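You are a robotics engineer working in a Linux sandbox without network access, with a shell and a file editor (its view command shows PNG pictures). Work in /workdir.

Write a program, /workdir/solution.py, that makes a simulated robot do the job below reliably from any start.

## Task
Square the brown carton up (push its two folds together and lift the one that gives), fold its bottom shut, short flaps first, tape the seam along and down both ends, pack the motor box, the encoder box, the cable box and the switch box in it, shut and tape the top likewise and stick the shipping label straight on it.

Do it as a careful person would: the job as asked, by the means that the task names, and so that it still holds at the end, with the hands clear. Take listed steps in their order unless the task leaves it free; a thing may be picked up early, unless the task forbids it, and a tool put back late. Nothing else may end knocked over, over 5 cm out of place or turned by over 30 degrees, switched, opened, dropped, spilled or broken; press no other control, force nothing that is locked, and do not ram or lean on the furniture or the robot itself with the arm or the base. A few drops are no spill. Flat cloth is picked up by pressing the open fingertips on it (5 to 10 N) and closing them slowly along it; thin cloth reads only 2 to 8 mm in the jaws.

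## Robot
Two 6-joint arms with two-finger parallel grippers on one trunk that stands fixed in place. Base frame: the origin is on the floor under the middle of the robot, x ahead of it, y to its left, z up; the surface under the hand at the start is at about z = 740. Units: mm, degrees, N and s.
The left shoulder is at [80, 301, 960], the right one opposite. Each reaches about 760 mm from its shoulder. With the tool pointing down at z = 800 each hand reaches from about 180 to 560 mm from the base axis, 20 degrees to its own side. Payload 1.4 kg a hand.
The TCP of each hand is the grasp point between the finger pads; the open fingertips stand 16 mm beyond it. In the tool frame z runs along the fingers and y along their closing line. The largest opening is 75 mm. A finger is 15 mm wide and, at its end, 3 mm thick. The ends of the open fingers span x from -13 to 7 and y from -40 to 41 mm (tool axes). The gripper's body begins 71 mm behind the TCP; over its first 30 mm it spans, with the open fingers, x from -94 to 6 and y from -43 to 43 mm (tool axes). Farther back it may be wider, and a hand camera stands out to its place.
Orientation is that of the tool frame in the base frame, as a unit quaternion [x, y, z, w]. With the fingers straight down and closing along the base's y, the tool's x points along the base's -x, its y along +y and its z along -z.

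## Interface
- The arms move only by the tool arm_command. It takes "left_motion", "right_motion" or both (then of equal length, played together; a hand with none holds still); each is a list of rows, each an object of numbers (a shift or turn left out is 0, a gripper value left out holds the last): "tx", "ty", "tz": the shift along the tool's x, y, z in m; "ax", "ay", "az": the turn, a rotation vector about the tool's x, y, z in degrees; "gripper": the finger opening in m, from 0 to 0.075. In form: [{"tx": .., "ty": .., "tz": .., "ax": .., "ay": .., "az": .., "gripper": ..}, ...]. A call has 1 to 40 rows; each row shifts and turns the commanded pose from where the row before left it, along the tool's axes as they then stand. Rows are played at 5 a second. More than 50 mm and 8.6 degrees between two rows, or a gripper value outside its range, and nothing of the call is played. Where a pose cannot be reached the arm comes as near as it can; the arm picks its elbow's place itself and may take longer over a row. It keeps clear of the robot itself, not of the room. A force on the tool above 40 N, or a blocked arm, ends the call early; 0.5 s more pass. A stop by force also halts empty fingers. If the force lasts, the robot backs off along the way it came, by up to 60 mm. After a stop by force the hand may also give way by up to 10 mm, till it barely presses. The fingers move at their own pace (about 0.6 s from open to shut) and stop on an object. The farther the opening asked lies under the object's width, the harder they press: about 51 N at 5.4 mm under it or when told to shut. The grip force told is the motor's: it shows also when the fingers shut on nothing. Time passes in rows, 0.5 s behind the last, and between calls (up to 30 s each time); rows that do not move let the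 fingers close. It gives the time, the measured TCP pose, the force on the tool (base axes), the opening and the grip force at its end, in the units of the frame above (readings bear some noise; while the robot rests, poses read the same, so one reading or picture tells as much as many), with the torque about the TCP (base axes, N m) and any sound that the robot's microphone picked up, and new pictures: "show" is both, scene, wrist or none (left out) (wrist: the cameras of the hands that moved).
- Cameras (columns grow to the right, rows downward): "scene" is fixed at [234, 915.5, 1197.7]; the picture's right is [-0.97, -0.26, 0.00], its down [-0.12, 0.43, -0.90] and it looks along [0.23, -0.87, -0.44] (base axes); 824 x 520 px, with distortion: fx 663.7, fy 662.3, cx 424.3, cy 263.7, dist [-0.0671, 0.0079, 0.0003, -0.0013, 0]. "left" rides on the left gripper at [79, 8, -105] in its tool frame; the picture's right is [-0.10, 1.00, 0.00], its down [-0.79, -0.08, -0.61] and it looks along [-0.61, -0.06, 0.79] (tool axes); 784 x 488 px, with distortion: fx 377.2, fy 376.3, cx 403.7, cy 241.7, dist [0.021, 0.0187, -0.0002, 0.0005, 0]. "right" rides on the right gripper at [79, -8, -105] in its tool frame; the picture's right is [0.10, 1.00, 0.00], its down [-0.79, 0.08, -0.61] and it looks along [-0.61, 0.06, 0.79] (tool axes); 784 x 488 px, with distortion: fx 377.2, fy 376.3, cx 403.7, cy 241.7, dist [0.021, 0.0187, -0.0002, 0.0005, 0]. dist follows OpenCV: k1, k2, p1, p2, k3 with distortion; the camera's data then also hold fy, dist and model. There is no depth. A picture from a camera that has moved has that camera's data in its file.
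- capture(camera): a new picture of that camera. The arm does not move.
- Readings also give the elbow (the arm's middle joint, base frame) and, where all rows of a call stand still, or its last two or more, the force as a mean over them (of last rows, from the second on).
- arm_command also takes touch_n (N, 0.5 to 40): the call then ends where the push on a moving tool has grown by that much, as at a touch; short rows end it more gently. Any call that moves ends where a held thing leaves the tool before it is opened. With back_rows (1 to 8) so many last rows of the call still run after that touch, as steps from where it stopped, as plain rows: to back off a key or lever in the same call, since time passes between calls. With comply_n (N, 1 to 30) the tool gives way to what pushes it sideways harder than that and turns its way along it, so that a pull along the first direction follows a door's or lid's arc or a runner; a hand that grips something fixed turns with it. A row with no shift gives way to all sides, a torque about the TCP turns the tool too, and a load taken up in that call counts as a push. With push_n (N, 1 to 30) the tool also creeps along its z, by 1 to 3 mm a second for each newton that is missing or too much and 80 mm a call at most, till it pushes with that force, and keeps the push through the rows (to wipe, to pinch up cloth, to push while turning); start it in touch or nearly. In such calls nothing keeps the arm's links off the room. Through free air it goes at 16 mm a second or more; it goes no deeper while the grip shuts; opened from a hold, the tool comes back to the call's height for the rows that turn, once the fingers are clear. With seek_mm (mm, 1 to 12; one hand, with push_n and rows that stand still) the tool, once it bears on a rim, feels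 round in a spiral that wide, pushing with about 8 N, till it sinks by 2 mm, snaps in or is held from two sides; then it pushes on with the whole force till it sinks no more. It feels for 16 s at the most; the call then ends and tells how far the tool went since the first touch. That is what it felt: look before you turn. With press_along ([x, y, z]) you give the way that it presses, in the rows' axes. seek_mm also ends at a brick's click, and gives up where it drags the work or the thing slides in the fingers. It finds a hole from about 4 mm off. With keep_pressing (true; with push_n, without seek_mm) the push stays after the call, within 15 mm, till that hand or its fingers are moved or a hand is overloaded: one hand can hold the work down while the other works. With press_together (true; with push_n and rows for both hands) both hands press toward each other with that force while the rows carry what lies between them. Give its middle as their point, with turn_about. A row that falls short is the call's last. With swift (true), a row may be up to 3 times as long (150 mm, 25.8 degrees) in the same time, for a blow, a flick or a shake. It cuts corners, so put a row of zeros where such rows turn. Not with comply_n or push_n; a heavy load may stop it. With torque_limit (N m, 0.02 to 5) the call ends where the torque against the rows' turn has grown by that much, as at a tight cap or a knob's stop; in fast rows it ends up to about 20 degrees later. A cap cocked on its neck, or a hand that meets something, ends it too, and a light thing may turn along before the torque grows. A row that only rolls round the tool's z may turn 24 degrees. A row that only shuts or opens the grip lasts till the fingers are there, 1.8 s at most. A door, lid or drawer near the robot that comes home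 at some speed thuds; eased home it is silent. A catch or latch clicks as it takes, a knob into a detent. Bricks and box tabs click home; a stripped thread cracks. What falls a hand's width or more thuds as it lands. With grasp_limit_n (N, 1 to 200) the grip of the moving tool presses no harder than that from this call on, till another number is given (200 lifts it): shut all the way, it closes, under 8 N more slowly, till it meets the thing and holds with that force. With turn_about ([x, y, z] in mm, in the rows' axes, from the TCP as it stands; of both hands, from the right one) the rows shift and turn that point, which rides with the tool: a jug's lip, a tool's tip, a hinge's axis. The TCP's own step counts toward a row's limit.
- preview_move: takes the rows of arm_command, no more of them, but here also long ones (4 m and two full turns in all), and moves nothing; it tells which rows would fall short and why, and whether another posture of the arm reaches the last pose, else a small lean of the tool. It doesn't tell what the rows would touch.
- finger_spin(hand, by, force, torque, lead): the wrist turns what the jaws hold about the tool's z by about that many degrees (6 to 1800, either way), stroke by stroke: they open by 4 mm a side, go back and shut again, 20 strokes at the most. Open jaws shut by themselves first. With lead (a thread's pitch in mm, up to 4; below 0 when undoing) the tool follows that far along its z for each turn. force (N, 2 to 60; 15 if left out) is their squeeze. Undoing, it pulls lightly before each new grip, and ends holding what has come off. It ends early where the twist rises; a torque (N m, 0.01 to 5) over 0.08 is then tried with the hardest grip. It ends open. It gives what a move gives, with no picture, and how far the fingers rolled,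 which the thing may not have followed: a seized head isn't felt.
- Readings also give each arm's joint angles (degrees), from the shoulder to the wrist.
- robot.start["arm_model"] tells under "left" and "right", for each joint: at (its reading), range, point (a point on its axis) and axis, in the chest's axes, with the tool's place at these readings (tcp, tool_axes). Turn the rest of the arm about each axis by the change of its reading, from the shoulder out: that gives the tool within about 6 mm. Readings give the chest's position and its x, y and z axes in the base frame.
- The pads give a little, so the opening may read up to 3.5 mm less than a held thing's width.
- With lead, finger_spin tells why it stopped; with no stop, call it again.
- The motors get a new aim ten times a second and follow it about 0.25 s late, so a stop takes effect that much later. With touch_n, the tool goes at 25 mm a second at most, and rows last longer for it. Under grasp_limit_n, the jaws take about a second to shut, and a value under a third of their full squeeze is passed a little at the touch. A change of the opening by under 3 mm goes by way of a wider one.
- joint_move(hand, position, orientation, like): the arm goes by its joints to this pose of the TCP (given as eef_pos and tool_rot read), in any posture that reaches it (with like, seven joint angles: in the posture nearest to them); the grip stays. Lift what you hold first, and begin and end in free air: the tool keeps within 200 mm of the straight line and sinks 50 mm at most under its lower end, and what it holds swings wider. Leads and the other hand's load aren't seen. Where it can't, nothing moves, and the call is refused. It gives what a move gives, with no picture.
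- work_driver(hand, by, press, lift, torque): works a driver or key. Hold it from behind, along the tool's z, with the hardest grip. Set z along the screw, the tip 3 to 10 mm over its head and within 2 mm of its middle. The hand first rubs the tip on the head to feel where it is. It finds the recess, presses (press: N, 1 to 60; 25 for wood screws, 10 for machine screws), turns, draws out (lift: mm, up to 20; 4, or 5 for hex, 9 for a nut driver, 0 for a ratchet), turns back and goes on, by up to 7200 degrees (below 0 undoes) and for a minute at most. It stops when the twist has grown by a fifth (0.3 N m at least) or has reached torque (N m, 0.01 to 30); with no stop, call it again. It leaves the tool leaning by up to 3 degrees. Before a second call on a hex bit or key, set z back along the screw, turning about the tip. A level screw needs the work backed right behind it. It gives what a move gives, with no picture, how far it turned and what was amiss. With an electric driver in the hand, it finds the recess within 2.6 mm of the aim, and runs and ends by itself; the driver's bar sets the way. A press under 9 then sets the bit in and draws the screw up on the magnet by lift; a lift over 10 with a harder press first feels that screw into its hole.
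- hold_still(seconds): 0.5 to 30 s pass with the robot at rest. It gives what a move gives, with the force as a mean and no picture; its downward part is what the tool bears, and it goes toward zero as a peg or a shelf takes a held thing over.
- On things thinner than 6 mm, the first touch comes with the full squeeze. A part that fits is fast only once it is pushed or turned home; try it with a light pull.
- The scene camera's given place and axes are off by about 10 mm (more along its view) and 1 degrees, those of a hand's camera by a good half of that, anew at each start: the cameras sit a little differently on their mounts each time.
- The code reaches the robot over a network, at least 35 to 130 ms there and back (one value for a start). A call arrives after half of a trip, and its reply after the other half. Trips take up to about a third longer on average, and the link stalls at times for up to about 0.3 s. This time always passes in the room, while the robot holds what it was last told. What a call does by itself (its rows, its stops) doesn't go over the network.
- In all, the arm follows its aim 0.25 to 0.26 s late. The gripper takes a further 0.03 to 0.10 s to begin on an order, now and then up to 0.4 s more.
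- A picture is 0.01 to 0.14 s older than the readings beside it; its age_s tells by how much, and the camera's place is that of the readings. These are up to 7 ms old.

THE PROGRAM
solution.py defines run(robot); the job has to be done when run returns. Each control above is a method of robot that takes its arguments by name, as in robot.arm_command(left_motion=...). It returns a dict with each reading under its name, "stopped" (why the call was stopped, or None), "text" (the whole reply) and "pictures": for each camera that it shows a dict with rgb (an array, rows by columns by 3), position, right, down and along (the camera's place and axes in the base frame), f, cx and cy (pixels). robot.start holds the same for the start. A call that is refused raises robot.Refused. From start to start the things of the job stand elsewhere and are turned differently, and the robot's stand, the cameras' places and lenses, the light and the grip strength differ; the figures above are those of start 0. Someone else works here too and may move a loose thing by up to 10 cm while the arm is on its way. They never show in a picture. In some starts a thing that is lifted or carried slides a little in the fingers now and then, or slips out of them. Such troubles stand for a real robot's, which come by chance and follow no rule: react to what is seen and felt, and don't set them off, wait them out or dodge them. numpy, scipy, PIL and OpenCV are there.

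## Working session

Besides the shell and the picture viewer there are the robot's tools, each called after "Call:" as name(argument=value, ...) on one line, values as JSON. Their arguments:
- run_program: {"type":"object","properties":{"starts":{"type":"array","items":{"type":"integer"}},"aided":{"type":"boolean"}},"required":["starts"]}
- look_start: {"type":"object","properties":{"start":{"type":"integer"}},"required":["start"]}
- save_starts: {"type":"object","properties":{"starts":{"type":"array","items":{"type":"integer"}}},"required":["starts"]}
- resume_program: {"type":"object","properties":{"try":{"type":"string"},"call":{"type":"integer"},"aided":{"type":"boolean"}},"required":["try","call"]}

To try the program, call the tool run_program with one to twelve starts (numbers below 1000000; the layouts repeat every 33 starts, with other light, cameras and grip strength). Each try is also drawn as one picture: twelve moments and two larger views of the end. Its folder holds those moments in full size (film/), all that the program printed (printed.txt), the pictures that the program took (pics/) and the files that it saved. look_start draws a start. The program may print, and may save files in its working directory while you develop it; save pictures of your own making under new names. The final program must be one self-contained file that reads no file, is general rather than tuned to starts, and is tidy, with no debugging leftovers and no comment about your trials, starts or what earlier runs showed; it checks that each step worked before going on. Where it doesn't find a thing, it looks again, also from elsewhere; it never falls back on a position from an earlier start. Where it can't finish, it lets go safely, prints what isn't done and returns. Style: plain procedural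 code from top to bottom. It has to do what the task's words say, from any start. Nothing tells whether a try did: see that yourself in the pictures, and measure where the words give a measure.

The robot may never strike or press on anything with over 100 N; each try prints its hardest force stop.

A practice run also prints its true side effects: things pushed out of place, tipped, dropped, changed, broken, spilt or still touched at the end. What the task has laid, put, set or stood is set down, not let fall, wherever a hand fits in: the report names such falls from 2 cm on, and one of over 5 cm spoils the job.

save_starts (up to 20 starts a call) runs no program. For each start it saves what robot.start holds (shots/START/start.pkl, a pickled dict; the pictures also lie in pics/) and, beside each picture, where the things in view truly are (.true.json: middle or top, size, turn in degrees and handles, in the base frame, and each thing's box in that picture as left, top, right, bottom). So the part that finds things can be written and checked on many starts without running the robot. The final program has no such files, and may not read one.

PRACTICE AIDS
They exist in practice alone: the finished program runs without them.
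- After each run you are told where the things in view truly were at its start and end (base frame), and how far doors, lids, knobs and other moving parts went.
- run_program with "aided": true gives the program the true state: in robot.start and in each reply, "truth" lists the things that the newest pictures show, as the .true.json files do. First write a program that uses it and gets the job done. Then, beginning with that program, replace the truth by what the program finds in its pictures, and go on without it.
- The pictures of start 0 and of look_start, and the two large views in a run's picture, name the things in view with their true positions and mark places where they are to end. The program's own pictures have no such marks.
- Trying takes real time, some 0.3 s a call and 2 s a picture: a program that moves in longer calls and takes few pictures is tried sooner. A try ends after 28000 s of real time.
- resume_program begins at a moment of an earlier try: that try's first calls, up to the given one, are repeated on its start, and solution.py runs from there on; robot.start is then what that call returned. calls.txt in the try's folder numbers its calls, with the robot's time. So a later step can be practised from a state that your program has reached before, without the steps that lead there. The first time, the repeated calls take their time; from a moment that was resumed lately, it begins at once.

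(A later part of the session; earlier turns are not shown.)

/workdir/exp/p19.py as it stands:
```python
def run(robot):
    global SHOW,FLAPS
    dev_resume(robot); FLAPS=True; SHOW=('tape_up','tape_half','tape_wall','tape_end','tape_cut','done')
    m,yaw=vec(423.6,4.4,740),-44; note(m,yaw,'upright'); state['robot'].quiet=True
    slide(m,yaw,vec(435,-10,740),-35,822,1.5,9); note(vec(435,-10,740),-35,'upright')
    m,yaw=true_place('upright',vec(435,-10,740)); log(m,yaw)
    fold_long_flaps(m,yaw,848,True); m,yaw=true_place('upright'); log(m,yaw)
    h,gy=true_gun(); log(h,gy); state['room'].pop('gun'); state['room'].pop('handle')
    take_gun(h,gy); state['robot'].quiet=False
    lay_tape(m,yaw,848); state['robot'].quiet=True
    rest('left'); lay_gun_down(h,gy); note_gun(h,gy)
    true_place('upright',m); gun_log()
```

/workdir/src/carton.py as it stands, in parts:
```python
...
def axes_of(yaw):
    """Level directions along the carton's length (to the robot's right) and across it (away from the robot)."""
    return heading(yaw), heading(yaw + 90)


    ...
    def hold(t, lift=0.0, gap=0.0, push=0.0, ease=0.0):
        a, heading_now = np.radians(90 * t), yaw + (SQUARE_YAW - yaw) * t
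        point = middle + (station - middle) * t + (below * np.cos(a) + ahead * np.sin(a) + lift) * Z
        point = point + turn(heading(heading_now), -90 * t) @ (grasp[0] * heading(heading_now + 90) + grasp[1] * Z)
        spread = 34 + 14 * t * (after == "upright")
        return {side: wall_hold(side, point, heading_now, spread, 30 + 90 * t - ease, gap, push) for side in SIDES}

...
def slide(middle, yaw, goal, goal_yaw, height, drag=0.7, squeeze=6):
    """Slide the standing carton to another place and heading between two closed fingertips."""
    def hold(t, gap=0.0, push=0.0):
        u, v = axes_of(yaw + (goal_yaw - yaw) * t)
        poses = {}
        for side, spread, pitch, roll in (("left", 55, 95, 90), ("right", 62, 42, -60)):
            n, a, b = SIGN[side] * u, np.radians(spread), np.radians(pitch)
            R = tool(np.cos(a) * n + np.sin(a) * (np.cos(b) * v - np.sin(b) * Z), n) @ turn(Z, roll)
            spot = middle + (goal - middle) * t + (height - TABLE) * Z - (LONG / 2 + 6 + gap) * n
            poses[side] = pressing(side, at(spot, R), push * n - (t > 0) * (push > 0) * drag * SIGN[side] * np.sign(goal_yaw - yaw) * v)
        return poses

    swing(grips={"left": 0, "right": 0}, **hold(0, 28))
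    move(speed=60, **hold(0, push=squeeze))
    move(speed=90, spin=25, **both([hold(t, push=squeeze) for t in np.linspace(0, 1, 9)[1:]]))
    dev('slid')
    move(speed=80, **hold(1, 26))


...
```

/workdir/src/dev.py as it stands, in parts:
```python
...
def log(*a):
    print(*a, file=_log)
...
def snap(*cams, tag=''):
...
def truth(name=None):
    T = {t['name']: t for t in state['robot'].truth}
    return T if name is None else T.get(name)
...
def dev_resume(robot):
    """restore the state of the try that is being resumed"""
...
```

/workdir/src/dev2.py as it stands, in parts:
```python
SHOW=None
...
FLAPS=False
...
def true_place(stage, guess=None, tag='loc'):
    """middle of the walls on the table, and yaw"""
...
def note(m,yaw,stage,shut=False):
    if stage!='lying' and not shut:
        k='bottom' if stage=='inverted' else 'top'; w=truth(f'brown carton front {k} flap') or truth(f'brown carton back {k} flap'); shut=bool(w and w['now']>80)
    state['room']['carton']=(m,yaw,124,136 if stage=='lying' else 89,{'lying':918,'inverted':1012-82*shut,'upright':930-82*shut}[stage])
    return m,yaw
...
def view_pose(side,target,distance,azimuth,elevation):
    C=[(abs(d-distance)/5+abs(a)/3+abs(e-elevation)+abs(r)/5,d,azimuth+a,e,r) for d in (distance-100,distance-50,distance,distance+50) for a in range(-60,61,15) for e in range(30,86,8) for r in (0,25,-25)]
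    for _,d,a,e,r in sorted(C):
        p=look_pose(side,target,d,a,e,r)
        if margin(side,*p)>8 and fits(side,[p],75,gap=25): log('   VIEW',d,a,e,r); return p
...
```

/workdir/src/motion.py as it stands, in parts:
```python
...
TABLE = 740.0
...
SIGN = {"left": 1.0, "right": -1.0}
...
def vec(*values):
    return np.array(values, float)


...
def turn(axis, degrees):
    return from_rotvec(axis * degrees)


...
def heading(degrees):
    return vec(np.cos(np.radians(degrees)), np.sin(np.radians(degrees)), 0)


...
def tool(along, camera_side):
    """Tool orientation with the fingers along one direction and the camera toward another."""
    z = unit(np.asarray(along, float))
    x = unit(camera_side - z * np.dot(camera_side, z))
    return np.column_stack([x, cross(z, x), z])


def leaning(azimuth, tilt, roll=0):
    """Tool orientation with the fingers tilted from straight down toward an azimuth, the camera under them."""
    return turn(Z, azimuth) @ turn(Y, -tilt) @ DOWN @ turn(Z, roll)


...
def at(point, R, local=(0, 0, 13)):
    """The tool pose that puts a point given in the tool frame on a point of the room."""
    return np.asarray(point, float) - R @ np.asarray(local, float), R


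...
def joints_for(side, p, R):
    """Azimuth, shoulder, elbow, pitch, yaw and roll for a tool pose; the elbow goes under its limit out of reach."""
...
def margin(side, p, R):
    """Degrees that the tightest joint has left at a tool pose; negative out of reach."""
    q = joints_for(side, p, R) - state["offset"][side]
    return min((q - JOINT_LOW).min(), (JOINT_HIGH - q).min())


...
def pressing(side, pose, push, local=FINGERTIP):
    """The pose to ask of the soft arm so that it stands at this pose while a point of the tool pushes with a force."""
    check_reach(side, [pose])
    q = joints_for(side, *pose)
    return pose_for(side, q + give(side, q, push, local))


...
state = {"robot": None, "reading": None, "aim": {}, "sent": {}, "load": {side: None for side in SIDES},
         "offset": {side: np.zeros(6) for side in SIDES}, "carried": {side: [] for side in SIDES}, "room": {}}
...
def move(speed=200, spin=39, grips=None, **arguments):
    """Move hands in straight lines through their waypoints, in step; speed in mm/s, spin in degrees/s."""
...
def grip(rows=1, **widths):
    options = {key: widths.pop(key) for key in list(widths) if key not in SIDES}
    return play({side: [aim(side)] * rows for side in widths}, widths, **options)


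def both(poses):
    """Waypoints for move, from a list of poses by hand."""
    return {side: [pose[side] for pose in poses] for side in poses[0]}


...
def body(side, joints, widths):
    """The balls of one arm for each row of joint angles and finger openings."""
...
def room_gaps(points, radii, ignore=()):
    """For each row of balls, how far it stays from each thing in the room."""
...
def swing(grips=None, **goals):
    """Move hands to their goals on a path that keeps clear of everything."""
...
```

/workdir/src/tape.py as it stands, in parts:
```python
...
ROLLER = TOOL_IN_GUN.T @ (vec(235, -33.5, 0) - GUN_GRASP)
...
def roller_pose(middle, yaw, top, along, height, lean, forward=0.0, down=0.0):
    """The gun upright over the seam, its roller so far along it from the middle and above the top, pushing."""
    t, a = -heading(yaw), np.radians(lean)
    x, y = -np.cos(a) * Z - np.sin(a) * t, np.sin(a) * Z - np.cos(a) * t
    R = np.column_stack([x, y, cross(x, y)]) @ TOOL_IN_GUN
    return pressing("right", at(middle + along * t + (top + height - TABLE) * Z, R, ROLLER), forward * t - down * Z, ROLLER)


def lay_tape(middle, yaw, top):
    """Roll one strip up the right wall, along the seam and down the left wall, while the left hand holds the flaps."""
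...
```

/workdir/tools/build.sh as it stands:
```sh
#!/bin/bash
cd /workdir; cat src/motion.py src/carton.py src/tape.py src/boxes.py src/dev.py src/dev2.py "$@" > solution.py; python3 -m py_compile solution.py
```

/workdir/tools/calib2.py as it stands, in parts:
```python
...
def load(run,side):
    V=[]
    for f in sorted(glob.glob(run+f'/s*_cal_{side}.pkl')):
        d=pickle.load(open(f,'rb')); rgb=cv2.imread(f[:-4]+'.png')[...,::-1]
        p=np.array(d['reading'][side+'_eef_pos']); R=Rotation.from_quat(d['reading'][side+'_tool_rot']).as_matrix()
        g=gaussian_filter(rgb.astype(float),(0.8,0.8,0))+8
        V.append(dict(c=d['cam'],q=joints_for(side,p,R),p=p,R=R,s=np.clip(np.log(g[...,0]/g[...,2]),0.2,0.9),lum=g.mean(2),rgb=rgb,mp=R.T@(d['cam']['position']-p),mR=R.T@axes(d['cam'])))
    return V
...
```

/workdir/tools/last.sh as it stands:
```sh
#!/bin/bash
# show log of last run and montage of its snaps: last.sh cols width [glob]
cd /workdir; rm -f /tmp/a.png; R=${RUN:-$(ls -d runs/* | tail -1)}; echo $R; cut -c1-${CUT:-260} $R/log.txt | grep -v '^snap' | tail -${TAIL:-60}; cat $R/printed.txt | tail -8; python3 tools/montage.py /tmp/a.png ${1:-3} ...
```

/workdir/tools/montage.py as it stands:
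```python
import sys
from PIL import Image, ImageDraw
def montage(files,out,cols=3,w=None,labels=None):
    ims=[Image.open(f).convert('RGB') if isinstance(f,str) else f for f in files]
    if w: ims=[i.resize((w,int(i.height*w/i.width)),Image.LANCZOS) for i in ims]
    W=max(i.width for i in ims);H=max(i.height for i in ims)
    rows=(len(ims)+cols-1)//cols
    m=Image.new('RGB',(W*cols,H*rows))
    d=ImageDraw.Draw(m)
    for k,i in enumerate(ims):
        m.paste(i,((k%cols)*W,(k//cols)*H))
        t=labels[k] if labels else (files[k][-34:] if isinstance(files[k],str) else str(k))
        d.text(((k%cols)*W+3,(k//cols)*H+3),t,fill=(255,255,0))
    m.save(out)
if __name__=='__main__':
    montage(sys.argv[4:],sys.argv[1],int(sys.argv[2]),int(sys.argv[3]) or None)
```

View /tmp/a.png

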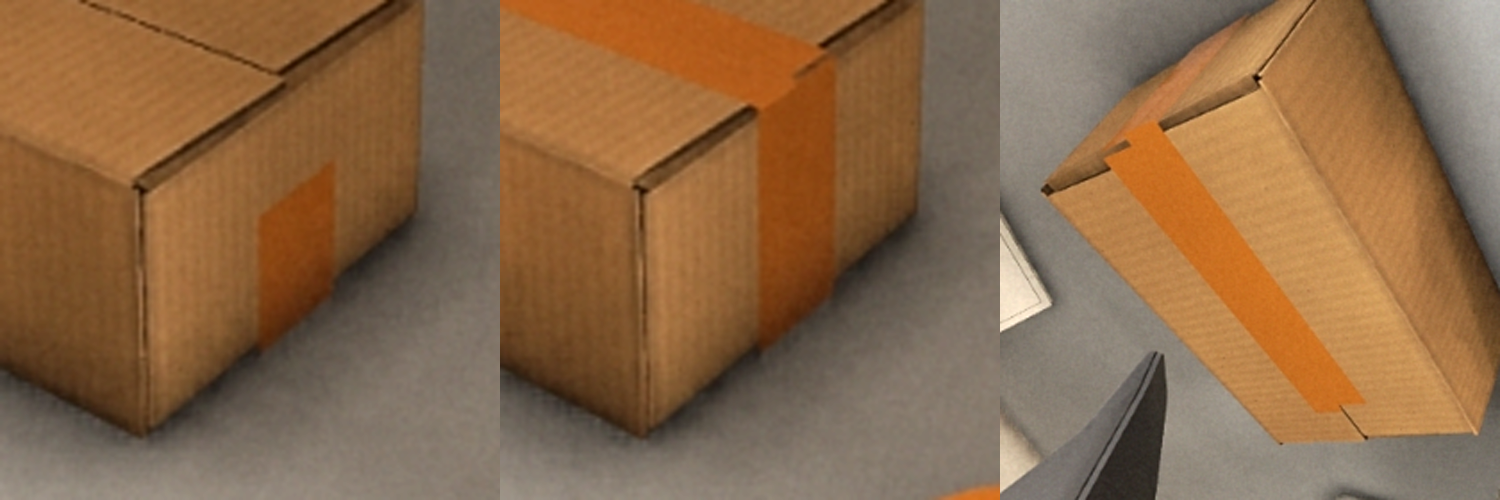

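```bash
cd /workdir; python3 - <<'E'
import re
s=open('src/carton.py').read()
s=s.replace("    move(speed=60, **hold(0, push=squeeze))\n","    move(speed=50, **both([hold(0, -4), hold(0, push=2), hold(0, push=squeeze)]))\n")
open('src/carton.py','w').write(s)
s=open('src/tape.py').read()
s=s.replace("""    return pressing("right", at(middle + along * t + (top + height - TABLE) * Z, R, ROLLER), forward * t - down * Z, ROLLER)""",
"""    spot = middle + along * t + (top + height - TABLE) * Z + 0.7 * max(down, 0) * heading(yaw + 90)
    return pressing("right", at(spot, R, ROLLER), forward * t - down * Z, ROLLER)""")
open('src/tape.py','w').write(s)
s=open('exp/p19.py').read()
s=s.replace("822,1.5,9","812,1.5,9").replace("; state['robot'].quiet=True\n    slide","\n    slide").replace("    fold_long_flaps","    state['robot'].quiet=True\n    if abs(yaw+35)>4: return\n    fold_long_flaps").replace("lay_tape(m,yaw,848)","lay_tape(m+4*axes_of(yaw)[1],yaw,848)")
open('exp/p19.py','w').write(s)
E
cat > /tmp/d12.py <<'E'
exec(open('/workdir/tools/dry.py').read())
for h in (822,812,800):
  for yaw in (-90,-60,-35):
    u,v=axes_of(yaw); m=vec(435,-10,740) if yaw>-80 else vec(400,20,740); o=[]
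    for side, spread, pitch, roll in (("left", 55, 95, 90), ("right", 62, 42, -60)):
        n, a, b = SIGN[side] * u, np.radians(spread), np.radians(pitch)
        R = tool(np.cos(a) * n + np.sin(a) * (np.cos(b) * v - np.sin(b) * Z), n) @ turn(Z, roll)
        p=at(m+(h-TABLE)*Z-126*n,R); o+=[round(margin(side,*p)),room_gaps(*body(side,joints_for(side,*p)[None],np.array([0.])))[0].round()]
    print(h,yaw,o)
E
tools/build.sh exp/p19.py; python3 /tmp/d12.py
```

```text
822 -90 [43, array([ 77., 104.]), 26, array([78., 71.])]
822 -60 [47, array([77., 95.]), 44, array([ 78., 104.])]
822 -35 [28, array([77., 57.]), 34, array([78., 80.])]
812 -90 [45, array([ 67., 103.]), 25, array([68., 71.])]
812 -60 [46, array([67., 92.]), 44, array([ 68., 103.])]
812 -35 [27, array([67., 53.]), 35, array([68., 80.])]
800 -90 [47, array([ 55., 102.]), 25, array([56., 71.])]
800 -60 [46, array([55., 89.]), 44, array([ 56., 102.])]
800 -35 [27, array([55., 49.]), 35, array([56., 79.])]
```

Call:
resume_program(try="075_start4", call=255, aided=true)

```text
start 4: the program ran to its end; ended at 630 s after 60 calls; force stops 0; side effects: none; picture: runs/080_start4/film.png
truly, at the start (base frame, mm): brown carton middle [430.0, 105.0, 742.0], turned -90.0 degrees; motor box middle [492.0, 329.0, 760.0], turned -51.0 degrees; brown carton inside top [385.0, 105.0, 828.0], turned -90.0 degrees; encoder box middle [512.0, 459.0, 757.0], turned -89.0 degrees; cable box middle [634.0, 184.0, 754.0], turned -118.0 degrees; switch box middle [625.0, 440.0, 755.0], turned 146.0 degrees; shipping label middle [625.0, -335.0, 815.0], turned -90.0 degrees; tennis ball middle [360.0, 500.0, 777.0], turned -90.0 degrees; brown carton back bottom flap middle [336.0, -65.0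, 752.0], turned to 0.0 degrees (shut 90.0, open 0.0); brown carton right bottom flap middle [340.0, -100.0, 745.0], turned to -0.0 degrees (shut 90.0, open 0.0); white dish middle [360.0, 500.0, 751.0], turned -90.0 degrees; brown carton back wall middle [430.0, -65.0, 752.0], turned to 178.0 degrees (shut 90.0, open 0.0); brown carton front bottom flap middle [336.0, 105.0, 742.0], turned to 0.0 degrees (shut 90.0, open 0.0); brown carton right wall middle [430.0, -100.0, 745.0], turned to 2.0 degrees (shut 90.0, open 0.0); blue shorts middle [26.0, 643.0, 766.0], its own corners (two of the hem, then the upper outer ends) [[76.0, 628.0, 741.0], [-6.0, 598.0, 741.0], [-17.0, 655.0, 761.0], [-9.0, 674.0, 741.0]], the middle of its top edge [-56.0, 623.0, 759.0], 28% lying open; brown carton left bottom flap middle [340.0, 140.0, 749.0], turned to 0.0 degrees (shut 90.0, open 0.0)
truly, at the end (base frame, mm): brown carton middle [484.0, 65.0, 792.0], turned -36.0 degrees; shipping label middle [625.0, -335.0, 815.0], turned -90.0 degrees; brown carton left top flap middle [371.0, 41.0, 838.0], turned to 91.0 degrees (shut 90.0, open 0.0); brown carton back top flap middle [410.0, -42.0, 843.0], turned to 90.2 degrees (shut 90.0, open 0.0); brown carton left wall middle [336.0, 65.0, 792.0], turned to 89.0 degrees (shut 90.0, open 0.0); brown carton back wall middle [384.0, -77.0, 792.0], turned to 91.0 degrees (shut 90.0, open 0.0); brown carton front top flap middle [459.0, 30.0, 843.0], turned to 90.3 degrees (shut 90.0, open 0.0); brown carton right top flap middle [497.0, -53.0, 839.0], turned to 90.0 degrees (shut 90.0, open 0.0); red tape gun middle [404.0, -362.0, 769.0], turned 49.0 degrees; brown carton left bottom flap middle [371.0, 41.0, 745.0], turned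 to 89.8 degrees (shut 90.0, open 0.0); brown carton right wall middle [533.0, -78.0, 792.0], turned to 89.0 degrees (shut 90.0, open 0.0); tennis ball middle [360.0, 500.0, 777.0], turned -90.0 degrees; white dish middle [360.0, 500.0, 751.0], turned -90.0 degrees
truly, parts that move: brown carton back bottom flap turns from 90 (shut) to 0 (open) degrees: 0 at the start, 0 to 90 on the way, 90 at the end; brown carton right bottom flap turns from 90 (shut) to 0 (open) degrees: -0 at the start, -0 to -0 on the way, -0 at the end; brown carton back wall turns from 90 (shut) to 0 (open) degrees: 178 at the start, 91 to 178 on the way, 91 at the end; brown carton front bottom flap turns from 90 (shut) to 0 (open) degrees: 0 at the start, 0 to 0 on the way, 0 at the end; brown carton right wall turns from 90 (shut) to 0 (open) degrees: 2 at the start, 2 to 89 on the way, 89 at the end; brown carton left bottom flap turns from 90 (shut) to 0 (open) degrees: 0 at the start, 0 to 89.8 on the way, 89.8 at the end; brown carton back top flap turns from 90 (shut) to 0 (open) degrees: -1.2 at the start, -1.2 to 90.3 on the way, 90.2 at the end; brown carton left top flap turns from 90 (shut) to 0 (open) degrees: 91.3 at the start, 91 to 91.3 on the way, 91 at the end
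```

```bash
cd /workdir; CUT=150 TAIL=52 tools/last.sh 4 450 | grep -v TRUE;  python3 - <<'E'
import cv2,numpy as np
R='runs/080_start4/'
def c(f,x0,y0,x1,y1,s): 
    i=cv2.imread(R+f)[y0:y1,x0:x1]; i=cv2.resize(i,(600,int(600*(y1-y0)/(x1-x0))),interpolation=cv2.INTER_CUBIC); return np.clip(i*s,0,255).astype('uint8')
cv2.imwrite('/tmp/a.png',np.hstack([c('s14_loc_scene.png',220,220,520,460,1.6),c('s12_loc_left.png',150,0,600,360,1.6),c('s13_loc_right.png',150,0,600,360,1.6)]))
E
```

```text
runs/080_start4
resumed /workdir/runs/075_start4/states.pkl 255
#256 t=509.7 rt=8  L[310.  120.5 827.8] e[1.9 3.3 5.2] F[2.8 0.4 0.2] w0.0 R[ 533.6 -115.6  821.2] e[ 0.7 -2.7  1.5] F[-6.4 -0.4  1.9] w0.0 
#257 t=512.5 rt=13  L[333.9  97.3 830.5] e[-37.8  21.5 -33.1] F[-6.1  5.   0.7] w0.0 R[512.7 -97.8 816.4] e[ 45.5 -33.2  -7.1] F[ 6.5 -7.1  0.8] w0.0 
#258 t=514.7 rt=18  L[327.6  68.4 829.1] e[-41.4  28.8 -42.6] F[-7.   6.4  0. ] w0.0 R[536.2 -94.3 816.9] e[ 40.  -33.3  -9.9] F[-3.3 -6.2 -0.1] w0.0 
#259 t=516.6 rt=21  L[307.   82.6 827.5] e[2.1 0.4 4.9] F[ 0.6 -0.8  0. ] w0.0 R[ 557.5 -109.2  815.1] e[-2.1 -1.6 -4.6] F[-6.7 -1.1 -0.3] w0.0 
#260 t=523.2 rt=28  L[ 326.3  198.6 1049.2] e[1.  1.5 2.6] F[-3.1  2.1 -4. ] w74.7 R[ 325.1 -220.5 1046.8] e[-0.2 -3.4  0.2] F[ 0.4 -1.2 -1.2] w74.9 
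[430.1  -5.3 740. ] -35.0
[432.9  -5.4 740. ] -36.0
[ 351. -445.  740.] 49.0
#281 t=566.9 rt=118  R[ 615.7 -127.1 1083.5] e[-1.6 -3.8  5.5] F[-3.6  0.1 -5.1] w21.8 
#282 t=568.3 rt=121  R[ 603.2 -114.5  977.7] e[-1.9 -0.1  1.7] F[ 1.3 -0.9 -2.5] w21.8 
      ROLL [-170  -62    0] s -166 z -60 v -2
#283 t=570.7 rt=125  R[575.1 -98.  971.1] e[ 50.6 -35.5  27.9] F[ 7.7 -4.3 -3. ] w22.0 heard: rip
      ROLL [-136.   -64.2    0.     7. ] s -131 z -66 v -6
#284 t=572.0 rt=128  R[ 573.9  -96.5 1001.3] e[ 51.1 -37.5  18.9] F[ 5.3 -4.9 -4.9] w22.0 heard: snap, rip
      ROLL [-130.8  -30.     0.     7.    -0.5] s -131 z -36 v -5
#285 t=573.4 rt=132  R[ 574.4  -96.6 1029.1] e[ 50.8 -37.9  16.5] F[ 6.1 -4.9 -6.1] w22.0 heard: rip
      ROLL [-130.8   -1.     0.     7.    -0.5] s -131 z -8 v -5
#287 t=575.9 rt=140  R[ 554.4  -76.5 1063. ] e[ 0.7  0.6 -0.8] F[ 3.7 -0.2 -3.5] w21.8 
      ROLL [-119.8   24.     4. ] s -117 z 24 v 0
#288 t=578.2 rt=147  R[ 554.6  -75.9 1044.6] e[ 9.8  8.8 61.8] F[0.8 1.2 4.9] w21.8 heard: rip
      ROLL [-126.6   12.     4.     0.     8. ] s -112 z 6 v -5
#289 t=581.2 rt=155  R[ 454.3   -1.7 1047.5] e[24.7  9.9 71.1] F[ 2.6 -0.3  4.4] w21.8 heard: rip, rip
      ROLL [-10  12  10   0   8] s -17 z 7 v -1
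#291 t=583.7 rt=162  L[377.5  40.9 880.8] e[2.5 1.1 3.3] F[ 3.7 -3.4 -0.8] w44.5 
#292 t=585.6 rt=166  L[470.9 108.7 892.9] e[-0.6 -0.8  5.4] F[-5.4  0.  -0.2] w0.0 
#293 t=589.0 rt=173  R[ 295.4  110.4 1023.7] e[13.6  6.  57.2] F[ 0.4 -3.2  3.6] w21.8 heard: rip, rip, rip
      ROLL [95 12 38  0  8] s 86 z 7 v -7
#294 t=590.0 rt=175  L[427.9  50.2 879.7] e[0.5 1.5 4.3] F[ 3.   0.1 -0.4] w0.0 
#295 t=592.8 rt=181  L[409.6  64.3 852.1] e[ 39.3 -36.6  78.5] F[-1.3  0.7 22.9] w0.0 
#296 t=594.1 rt=185  R[ 266.5  132.3 1017.1] e[14.1  1.3 50.2] F[ 1.6 -1.2  3.4] w21.8 heard: rip
      ROLL [122.8  12.   42.    0.    8. ] s 111 z 7 v -6
#297 t=596.9 rt=191  R[219.5 165.6 986.3] e[ 0.1 -0.1  4.5] F[ 0.3  1.4 -2.7] w21.8 
      ROLL [149.2 -14.   50. ] s 152 z -12 v 3
#298 t=598.7 rt=195  R[229.5 152.6 975.6] e[-27.5  28.4  10.7] F[-6.1  4.7 -2.4] w21.8 heard: rip
      ROLL [139.2 -18.1  50.   -7. ] s 128 z -15 v -11
#300 t=600.4 rt=202  R[238.9 147.  943. ] e[-26.8  31.1  16.7] F[-5.2  3.2 -2.4] w21.8 heard: rip, snap, rip
      ROLL [139.2 -64.   46.   -7. ] s 128 z -57 v -7
#302 t=602.6 rt=208  R[ 218.6  162.6 1012.9] e[-3.4 -1.3 -1.8] F[-0.7 -3.7 -4.1] w21.8 heard: snap
      ROLL [230 -22  22] s 233 z -24 v -3
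#304 t=604.3 rt=212  L[447.   82.8 897.7] e[-3.9  1.7  0.2] F[-2.9 -1.3 -1.6] w0.0 
```

View /tmp/a.png

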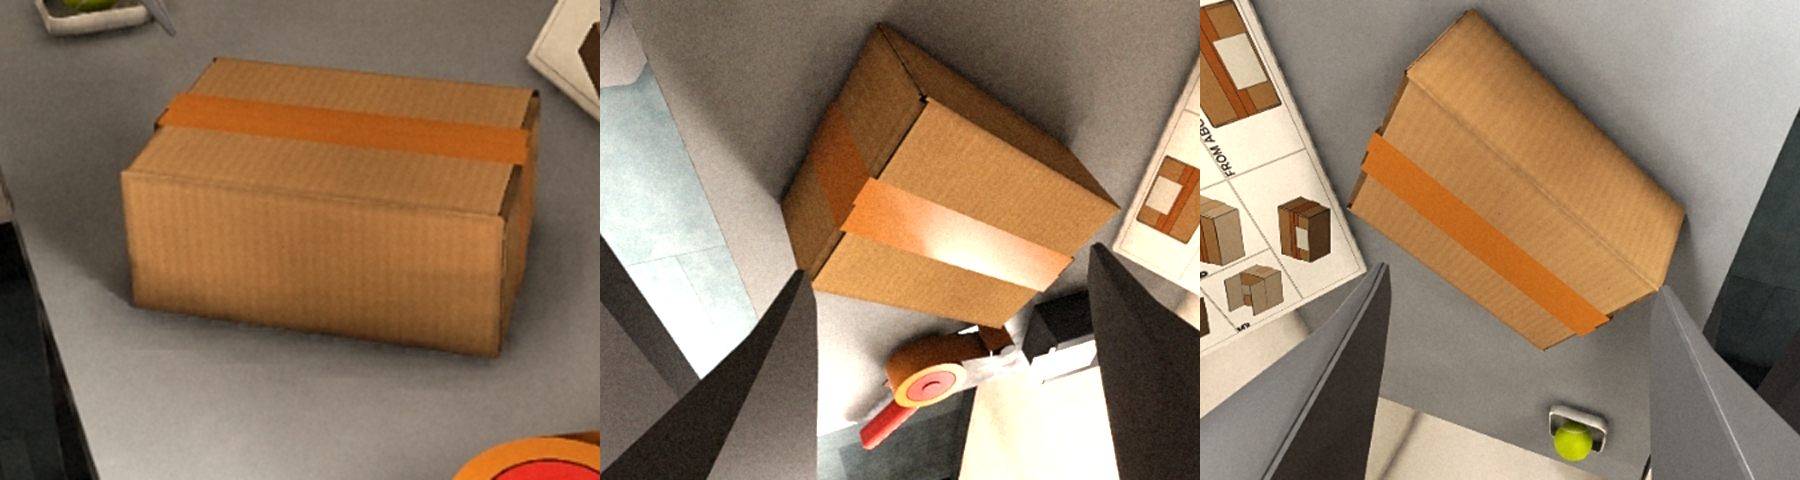

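```bash
cd /workdir
python3 - <<'E'
import json,glob,numpy as np
for s in range(33):
    T={}
    for f in glob.glob(f'shots/{s}/pics/*.true.json')+glob.glob(f'shots/{s}/*.true.json'):
        for t in json.load(open(f))['things']: T[t['name']]=t
    l=T.get('shipping label'); g=T.get('red tape gun'); c=T.get('brown carton')
    if s==0: print(l)
    if l:
        p=np.array(l['centre']); d=p[:2]-(60,-300); print(s,p,l['yaw'],'r %.0f az %.0f rel %.0f'%(np.hypot(*d),np.degrees(np.arctan2(d[1],d[0])),l['yaw']+90-np.degrees(np.arctan2(d[1],d[0]))), 'gun',g and (g['handles'][0][:2],g['yaw']))
    else: print(s,None)
E
python3 - <<'E'
import cv2,numpy as np
def c(f,x0,y0,x1,y1,s): 
    i=cv2.imread(f)[y0:y1,x0:x1]; i=cv2.resize(i,(int(450*(x1-x0)/(y1-y0)),450),interpolation=cv2.INTER_CUBIC); return np.clip(i*s,0,255).astype('uint8')
cv2.imwrite('/tmp/a.png',np.hstack([c('runs/080_start4/s14_loc_scene.png',590,350,790,510,1.5),c('runs/079_start4/s05_loc_right.png',0,250,200,410,1.3),c('runs/080_start4/s14_loc_scene.png',470,100,770,400,1.2)]))
E
```

```text
{'name': 'shipping label', 'centre': [706.0, -357.0, 815.0], 'size': [76.0, 114.0, 0.0], 'yaw': -86.0, 'tilt': 0, 'foot_top_z': [814.0, 816.0]}
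0 [ 706. -357.  815.] -86.0 r 649 az -5 rel 9 gun None
1 [ 656. -417.  815.] -118.0 r 607 az -11 rel -17 gun None
2 [ 697. -267.  815.] -120.0 r 638 az 3 rel -33 gun None
3 [ 641. -358.  815.] -79.0 r 584 az -6 rel 17 gun None
4 [ 625. -335.  815.] -90.0 r 566 az -4 rel 4 gun None
5 [ 674. -455.  815.] -65.0 r 633 az -14 rel 39 gun None
6 [ 795. -330.  815.] -52.0 r 736 az -2 rel 40 gun None
7 [ 580. -300.  815.] -120.0 r 520 az 0 rel -30 gun None
8 [ 625. -385.  815.] -90.0 r 571 az -9 rel 9 gun None
9 [ 726. -396.  815.] -63.0 r 673 az -8 rel 35 gun None
10 [ 669. -229.  815.] -118.0 r 613 az 7 rel -35 gun ([312.0, -291.0], 13.0)
11 [ 625. -285.  815.] -90.0 r 565 az 2 rel -2 gun None
12 [ 593. -336.  815.] -89.0 r 534 az -4 rel 5 gun None
13 [ 675. -435.  815.] -90.0 r 630 az -12 rel 12 gun None
14 [ 700. -355.  815.] -90.0 r 642 az -5 rel 5 gun None
15 [ 689. -316.  815.] -117.0 r 629 az -1 rel -26 gun None
16 [ 661. -305.  815.] -95.0 r 601 az -0 rel -5 gun None
17 [ 546. -375.  815.] -71.0 r 492 az -9 rel 28 gun None
18 [ 660. -328.  815.] -120.0 r 601 az -3 rel -27 gun None
19 [ 628. -349.  815.] -78.0 r 570 az -5 rel 17 gun None
20 [ 739. -400.  815.] -112.0 r 686 az -8 rel -14 gun None
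21 [ 629. -348.  815.] -78.0 r 571 az -5 rel 17 gun None
22 [ 738. -399.  815.] -62.0 r 685 az -8 rel 36 gun None
23 [ 659. -389.  815.] -107.0 r 606 az -8 rel -9 gun ([342.0, -458.0], 13.0)
24 [ 627. -343.  815.] -68.0 r 569 az -4 rel 26 gun None
25 [ 641. -307.  815.] -121.0 r 581 az -1 rel -30 gun None
26 [ 677. -350.  815.] -103.0 r 619 az -5 rel -8 gun None
27 [ 638. -391.  815.] -111.0 r 585 az -9 rel -12 gun ([312.0, -416.0], 5.0)
28 [ 575. -435.  815.] -90.0 r 532 az -15 rel 15 gun None
29 [ 561. -380.  815.] -84.0 r 507 az -9 rel 15 gun None
30 [ 703. -403.  815.] -102.0 r 651 az -9 rel -3 gun None
31 [ 584. -429.  815.] -58.0 r 540 az -14 rel 46 gun None
32 [ 625. -335.  815.] -90.0 r 566 az -4 rel 4 gun None
```

View /tmp/a.png

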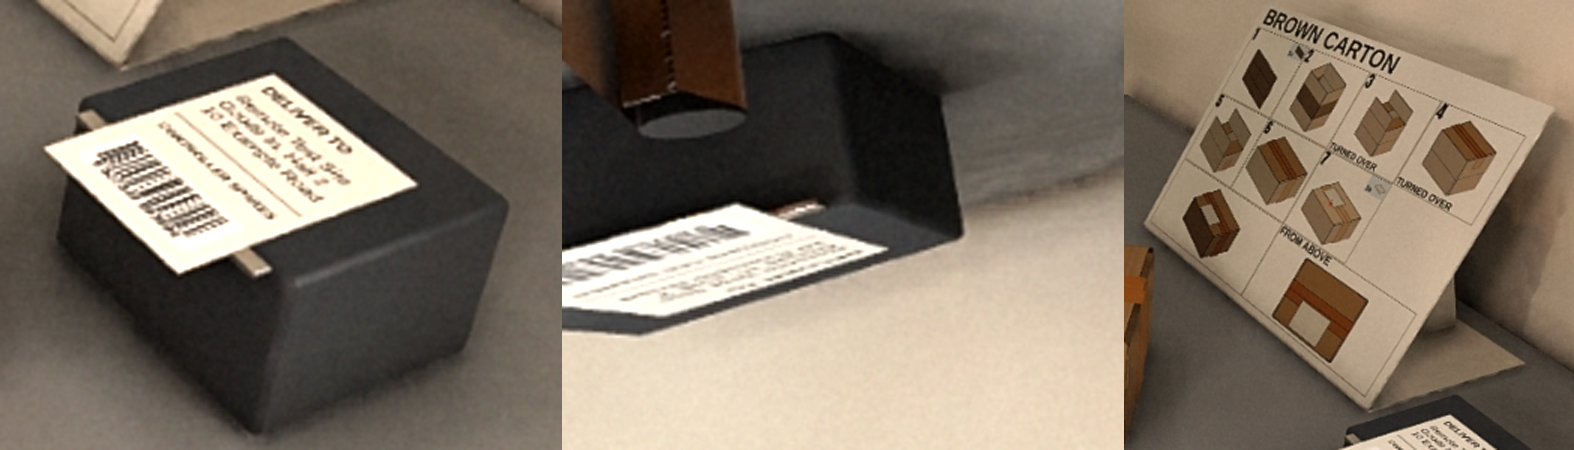

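```bash
cd /workdir; cat > /tmp/d13.py <<'E'
exec(open('/workdir/tools/dry.py').read())
import json,glob
L=[]
for s in range(33):
    for f in glob.glob(f'/workdir/shots/{s}/pics/*.true.json')+glob.glob(f'/workdir/shots/{s}/*.true.json'):
        l=[t for t in json.load(open(f))['things'] if t['name']=='shipping label']
        if l: L.append((np.array(l[0]['centre']),l[0]['yaw']+90)); break
for tilt in (75,68,60):
  for roll in (90,-90):
    for d in (0,-20):
        M=[];G=[]
        for c,az in L:
            P=[at(c+(-41-b)*heading(az)+h*Z,leaning(az+d,tilt,roll)) for b,h in ((0,0),(45,5),(60,50))]
            M.append(min(margin('right',*p) for p in P))
        pl=[]
        for yaw in (-90,-110):
            u,v=axes_of(yaw); m=vec(400,20,848)
            p=at(m+41*u-42*v,leaning(yaw+180+d,tilt,roll)); pl+=[round(margin('right',*p)),room_gaps(*body('right',joints_for('right',*p)[None],np.array([0.])))[0].round()]
        print(tilt,roll,d,np.sort(M)[:5].round(),np.median(M).round(),pl)
E
python3 /tmp/d13.py
```

```text
75 90 0 [-23.   0.   4.   5.   6.] 14.0 [21, array([87., 90.]), 15, array([87., 42.])]
75 90 -20 [-24. -23. -16. -15.  -9.] 9.0 [18, array([87., 54.]), -2, array([87., 20.])]
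75 -90 0 [-13.  -9.  -4.  -3.   0.] 13.0 [-4, array([87., 74.]), -2, array([87.,  6.])]
75 -90 -20 [-12.  -7.  -1.   6.   6.] 18.0 [0, array([87., 13.]), -5, array([ 87., -14.])]
68 90 0 [-29.   2.   4.   5.   6.] 25.0 [26, array([99., 90.]), 30, array([99., 44.])]
68 90 -20 [-31. -31. -25. -23. -15.] 17.0 [32, array([99., 56.]), 17, array([99., 24.])]
68 -90 0 [-22.  -3.  -1.   3.   3.] 20.0 [-12, array([99., 97.]), 16, array([99., 32.])]
68 -90 -20 [ 5.  7. 10. 15. 16.] 24.0 [13, array([99., 38.]), 14, array([99., 11.])]
60 90 0 [-40.  -4.  -1.  -1.   1.] 30.0 [33, array([101.,  92.]), 34, array([102.,  49.])]
60 90 -20 [-36. -34. -30. -29. -21.] 21.0 [35, array([101.,  60.]), 23, array([101.,  32.])]
60 -90 0 [-27.  -9.  -7.  -3.  -2.] 27.0 [-18, array([101., 103.]), 12, array([102.,  62.])]
60 -90 -20 [ 2.  6. 12. 12. 15.] 33.0 [9, array([101.,  69.]), 20, array([102.,  38.])]
```

```bash
cd /workdir; cat > exp/p20.py <<'E'
def label_pose(edge, azimuth, back=0.0, lift=0.0, tilt=66, roll=90):
    return at(edge + (17 - back) * heading(azimuth) + lift * Z, leaning(azimuth, tilt, roll), (-3, 0, 15))
def label_log():
    t=truth('shipping label'); log('   TRUE label',t and {k:v for k,v in t.items() if k not in('box','name')})
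def run(robot):
    global SHOW,FLAPS
    dev_resume(robot); FLAPS=True; SHOW=()
    m,yaw=vec(432.9,-5.4,740),-36; note(m,yaw,'upright',True); state['robot'].quiet=True
    goal=vec(400,20,740)
    slide(m,yaw,goal,-90,812,1.5,9); note(goal,-90,'upright',True)
    m,yaw=true_place('upright',goal); log(m,yaw); state['robot'].quiet=False
    c,az=vec(625,-335,815),0; edge=c-57*heading(az)
    swing(right=label_pose(edge,az,60,30),left=view_pose('left',edge,450,-60,40),grips={'right':24})
    move(speed=80,right=label_pose(edge,az,35))
    snap('scene','right',tag='before')
    move(speed=40,right=label_pose(edge,az,0))
    snap('scene','right',tag='at')
    grip(2,right=0); snap('scene','right',tag='shut'); label_log()
    move(speed=30,right=label_pose(edge,az,15,10)); snap('scene',tag='p1'); label_log()
    move(speed=40,right=label_pose(edge,az,35,40)); snap('scene',tag='p2'); label_log()
    move(speed=60,right=label_pose(edge,az,70,100)); snap('scene','right','left',tag='p3'); label_log()
E
tools/build.sh exp/p20.py; tail -3 runs/080_start4/calls.txt
```

```text
313 629.4 s capture
314 629.5 s capture
315 629.6 s capture
```

Call:
resume_program(try="080_start4", call=312, aided=true)

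```text
start 4: the program ran to its end; ended at 668 s after 26 calls; force stops 0; side effects: none; picture: runs/081_start4/film.png
truly, at the start (base frame, mm): brown carton middle [430.0, 105.0, 742.0], turned -90.0 degrees; motor box middle [492.0, 329.0, 760.0], turned -51.0 degrees; brown carton inside top [385.0, 105.0, 828.0], turned -90.0 degrees; encoder box middle [512.0, 459.0, 757.0], turned -89.0 degrees; cable box middle [634.0, 184.0, 754.0], turned -118.0 degrees; switch box middle [625.0, 440.0, 755.0], turned 146.0 degrees; shipping label middle [625.0, -335.0, 815.0], turned -90.0 degrees; tennis ball middle [360.0, 500.0, 777.0], turned -90.0 degrees; brown carton back bottom flap middle [336.0, -65.0, 752.0], turned to 0.0 degrees (shut 90.0, open 0.0); brown carton right bottom flap middle [340.0, -100.0, 745.0], turned to -0.0 degrees (shut 90.0, open 0.0); white dish middle [360.0, 500.0, 751.0], turned -90.0 degrees; brown carton back wall middle [430.0, -65.0, 752.0], turned to 178.0 degrees (shut 90.0, open 0.0); brown carton front bottom flap middle [336.0, 105.0, 742.0], turned to 0.0 degrees (shut 90.0, open 0.0); brown carton right wall middle [430.0, -100.0, 745.0], turned to 2.0 degrees (shut 90.0, open 0.0); blue shorts middle [26.0, 643.0, 766.0], its own corners (two of the hem, then the upper outer ends) [[76.0, 628.0, 741.0], [-6.0, 598.0, 741.0], [-17.0, 655.0, 761.0], [-9.0, 674.0, 741.0]], the middle of its top edge [-56.0, 623.0, 759.0], 28% lying open; brown carton left bottom flap middle [340.0, 140.0, 749.0], turned to 0.0 degrees (shut 90.0, open 0.0)
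truly, at the end (base frame, mm): shipping label middle [625.0, -335.0, 815.0], turned -90.0 degrees; red tape gun middle [409.0, -357.0, 769.0], turned 49.0 degrees; brown carton front top flap middle [444.0, 20.0, 843.0], turned to 90.3 degrees (shut 90.0, open 0.0); brown carton right wall middle [393.0, -100.0, 792.0], turned to 89.0 degrees (shut 90.0, open 0.0); label feeder middle [651.0, -335.0, 777.0], turned -90.0 degrees; brown carton back wall middle [313.0, 25.0, 792.0], turned to 91.0 degrees (shut 90.0, open 0.0); brown carton back bottom flap middle [356.0, 22.0, 742.0], turned to 90.0 degrees (shut 90.0, open 0.0); leaflet middle [799.0, 20.0, 873.0], turned -90.0 degrees
truly, parts that move: brown carton back bottom flap turns from 90 (shut) to 0 (open) degrees: 0 at the start, 0 to 90 on the way, 90 at the end; brown carton right bottom flap turns from 90 (shut) to 0 (open) degrees: -0 at the start, -0 to -0 on the way, -0 at the end; brown carton back wall turns from 90 (shut) to 0 (open) degrees: 178 at the start, 91 to 178 on the way, 91 at the end; brown carton front bottom flap turns from 90 (shut) to 0 (open) degrees: 0 at the start, 0 to 0 on the way, 0 at the end; brown carton right wall turns from 90 (shut) to 0 (open) degrees: 2 at the start, 2 to 89 on the way, 89 at the end; brown carton left bottom flap turns from 90 (shut) to 0 (open) degrees: 0 at the start, 0 to 89.7 on the way, 89.7 at the end; brown carton back top flap turns from 90 (shut) to 0 (open) degrees: -1.2 at the start, -1.2 to 90.3 on the way, 90.2 at the end; brown carton left top flap turns from 90 (shut) to 0 (open) degrees: 91.3 at the start, 90.9 to 91.3 on the way, 90.9 at the end
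```

```bash
cd /workdir; CUT=190 TAIL=30 tools/last.sh 4 450 's*[!c]_[rs]*'
```

```text
runs/081_start4
resumed /workdir/runs/080_start4/states.pkl 312
   PLAN slide 0.6s gap 24 l:carton ends 117 l:platform, 24 l:carton
   TRUE c[487.0, 18.0, 792.0] yaw-93.0 tilt90 babo=90.0 bato=90.2 frto=90.3 lebo=89.7 leto=90.9 lewa=89.0 rito=90.0
[400.1  22.6 740. ] -93.0
   VIEW 450 -60 30 0
#321 t=658.1 rt=47  L[ 429.  -104.3  999. ] e[1.4 3.4 6.2] F[-2.3  3.  -1.3] w74.5 R[ 514.2 -332.7  854.2] e[ 2.9 -0.7  3.1] F[1.2 0.2 0.8] w23.9 
#322 t=659.3 rt=49  R[ 536.  -333.3  821.6] e[-0.3 -1.3  0.5] F[-1.8  0.2  1.3] w23.9 
#325 t=661.0 rt=53  R[ 568.6 -333.6  823.3] e[-2.7 -1.6  2.2] F[-6.6 -1.3  3.7] w23.8 
#328 t=662.4 rt=57  R[ 570.9 -333.9  822. ] e[-0.4 -1.9  0.9] F[-1.1 -0.6  1. ] w0.0 
   TRUE label {'centre': [625.0, -335.0, 815.0], 'size': [76.0, 114.0, 0.0], 'yaw': -90.0, 'tilt': 0, 'foot_top_z': [814.0, 816.0]}
#331 t=663.9 rt=61  R[ 558.1 -332.8  828.5] e[ 1.8 -0.8 -2.6] F[ 1.6  0.4 -1.5] w0.0 
   TRUE label {'centre': [625.0, -335.0, 815.0], 'size': [76.0, 114.0, 0.0], 'yaw': -90.0, 'tilt': 0, 'foot_top_z': [814.0, 816.0]}
#333 t=665.6 rt=64  R[ 538.5 -331.6  860.3] e[ 2.2  0.4 -0.8] F[ 1.3  0.4 -0.5] w0.0 
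   TRUE label {'centre': [625.0, -335.0, 815.0], 'size': [76.0, 114.0, 0.0], 'yaw': -90.0, 'tilt': 0, 'foot_top_z': [814.0, 816.0]}
#335 t=667.4 rt=68  R[ 504.  -333.1  921.7] e[ 2.7 -1.1  0.6] F[ 2.   0.5 -1.4] w0.0 
   TRUE label {'centre': [625.0, -335.0, 815.0], 'size': [76.0, 114.0, 0.0], 'yaw': -90.0, 'tilt': 0, 'foot_top_z': [814.0, 816.0]}
```

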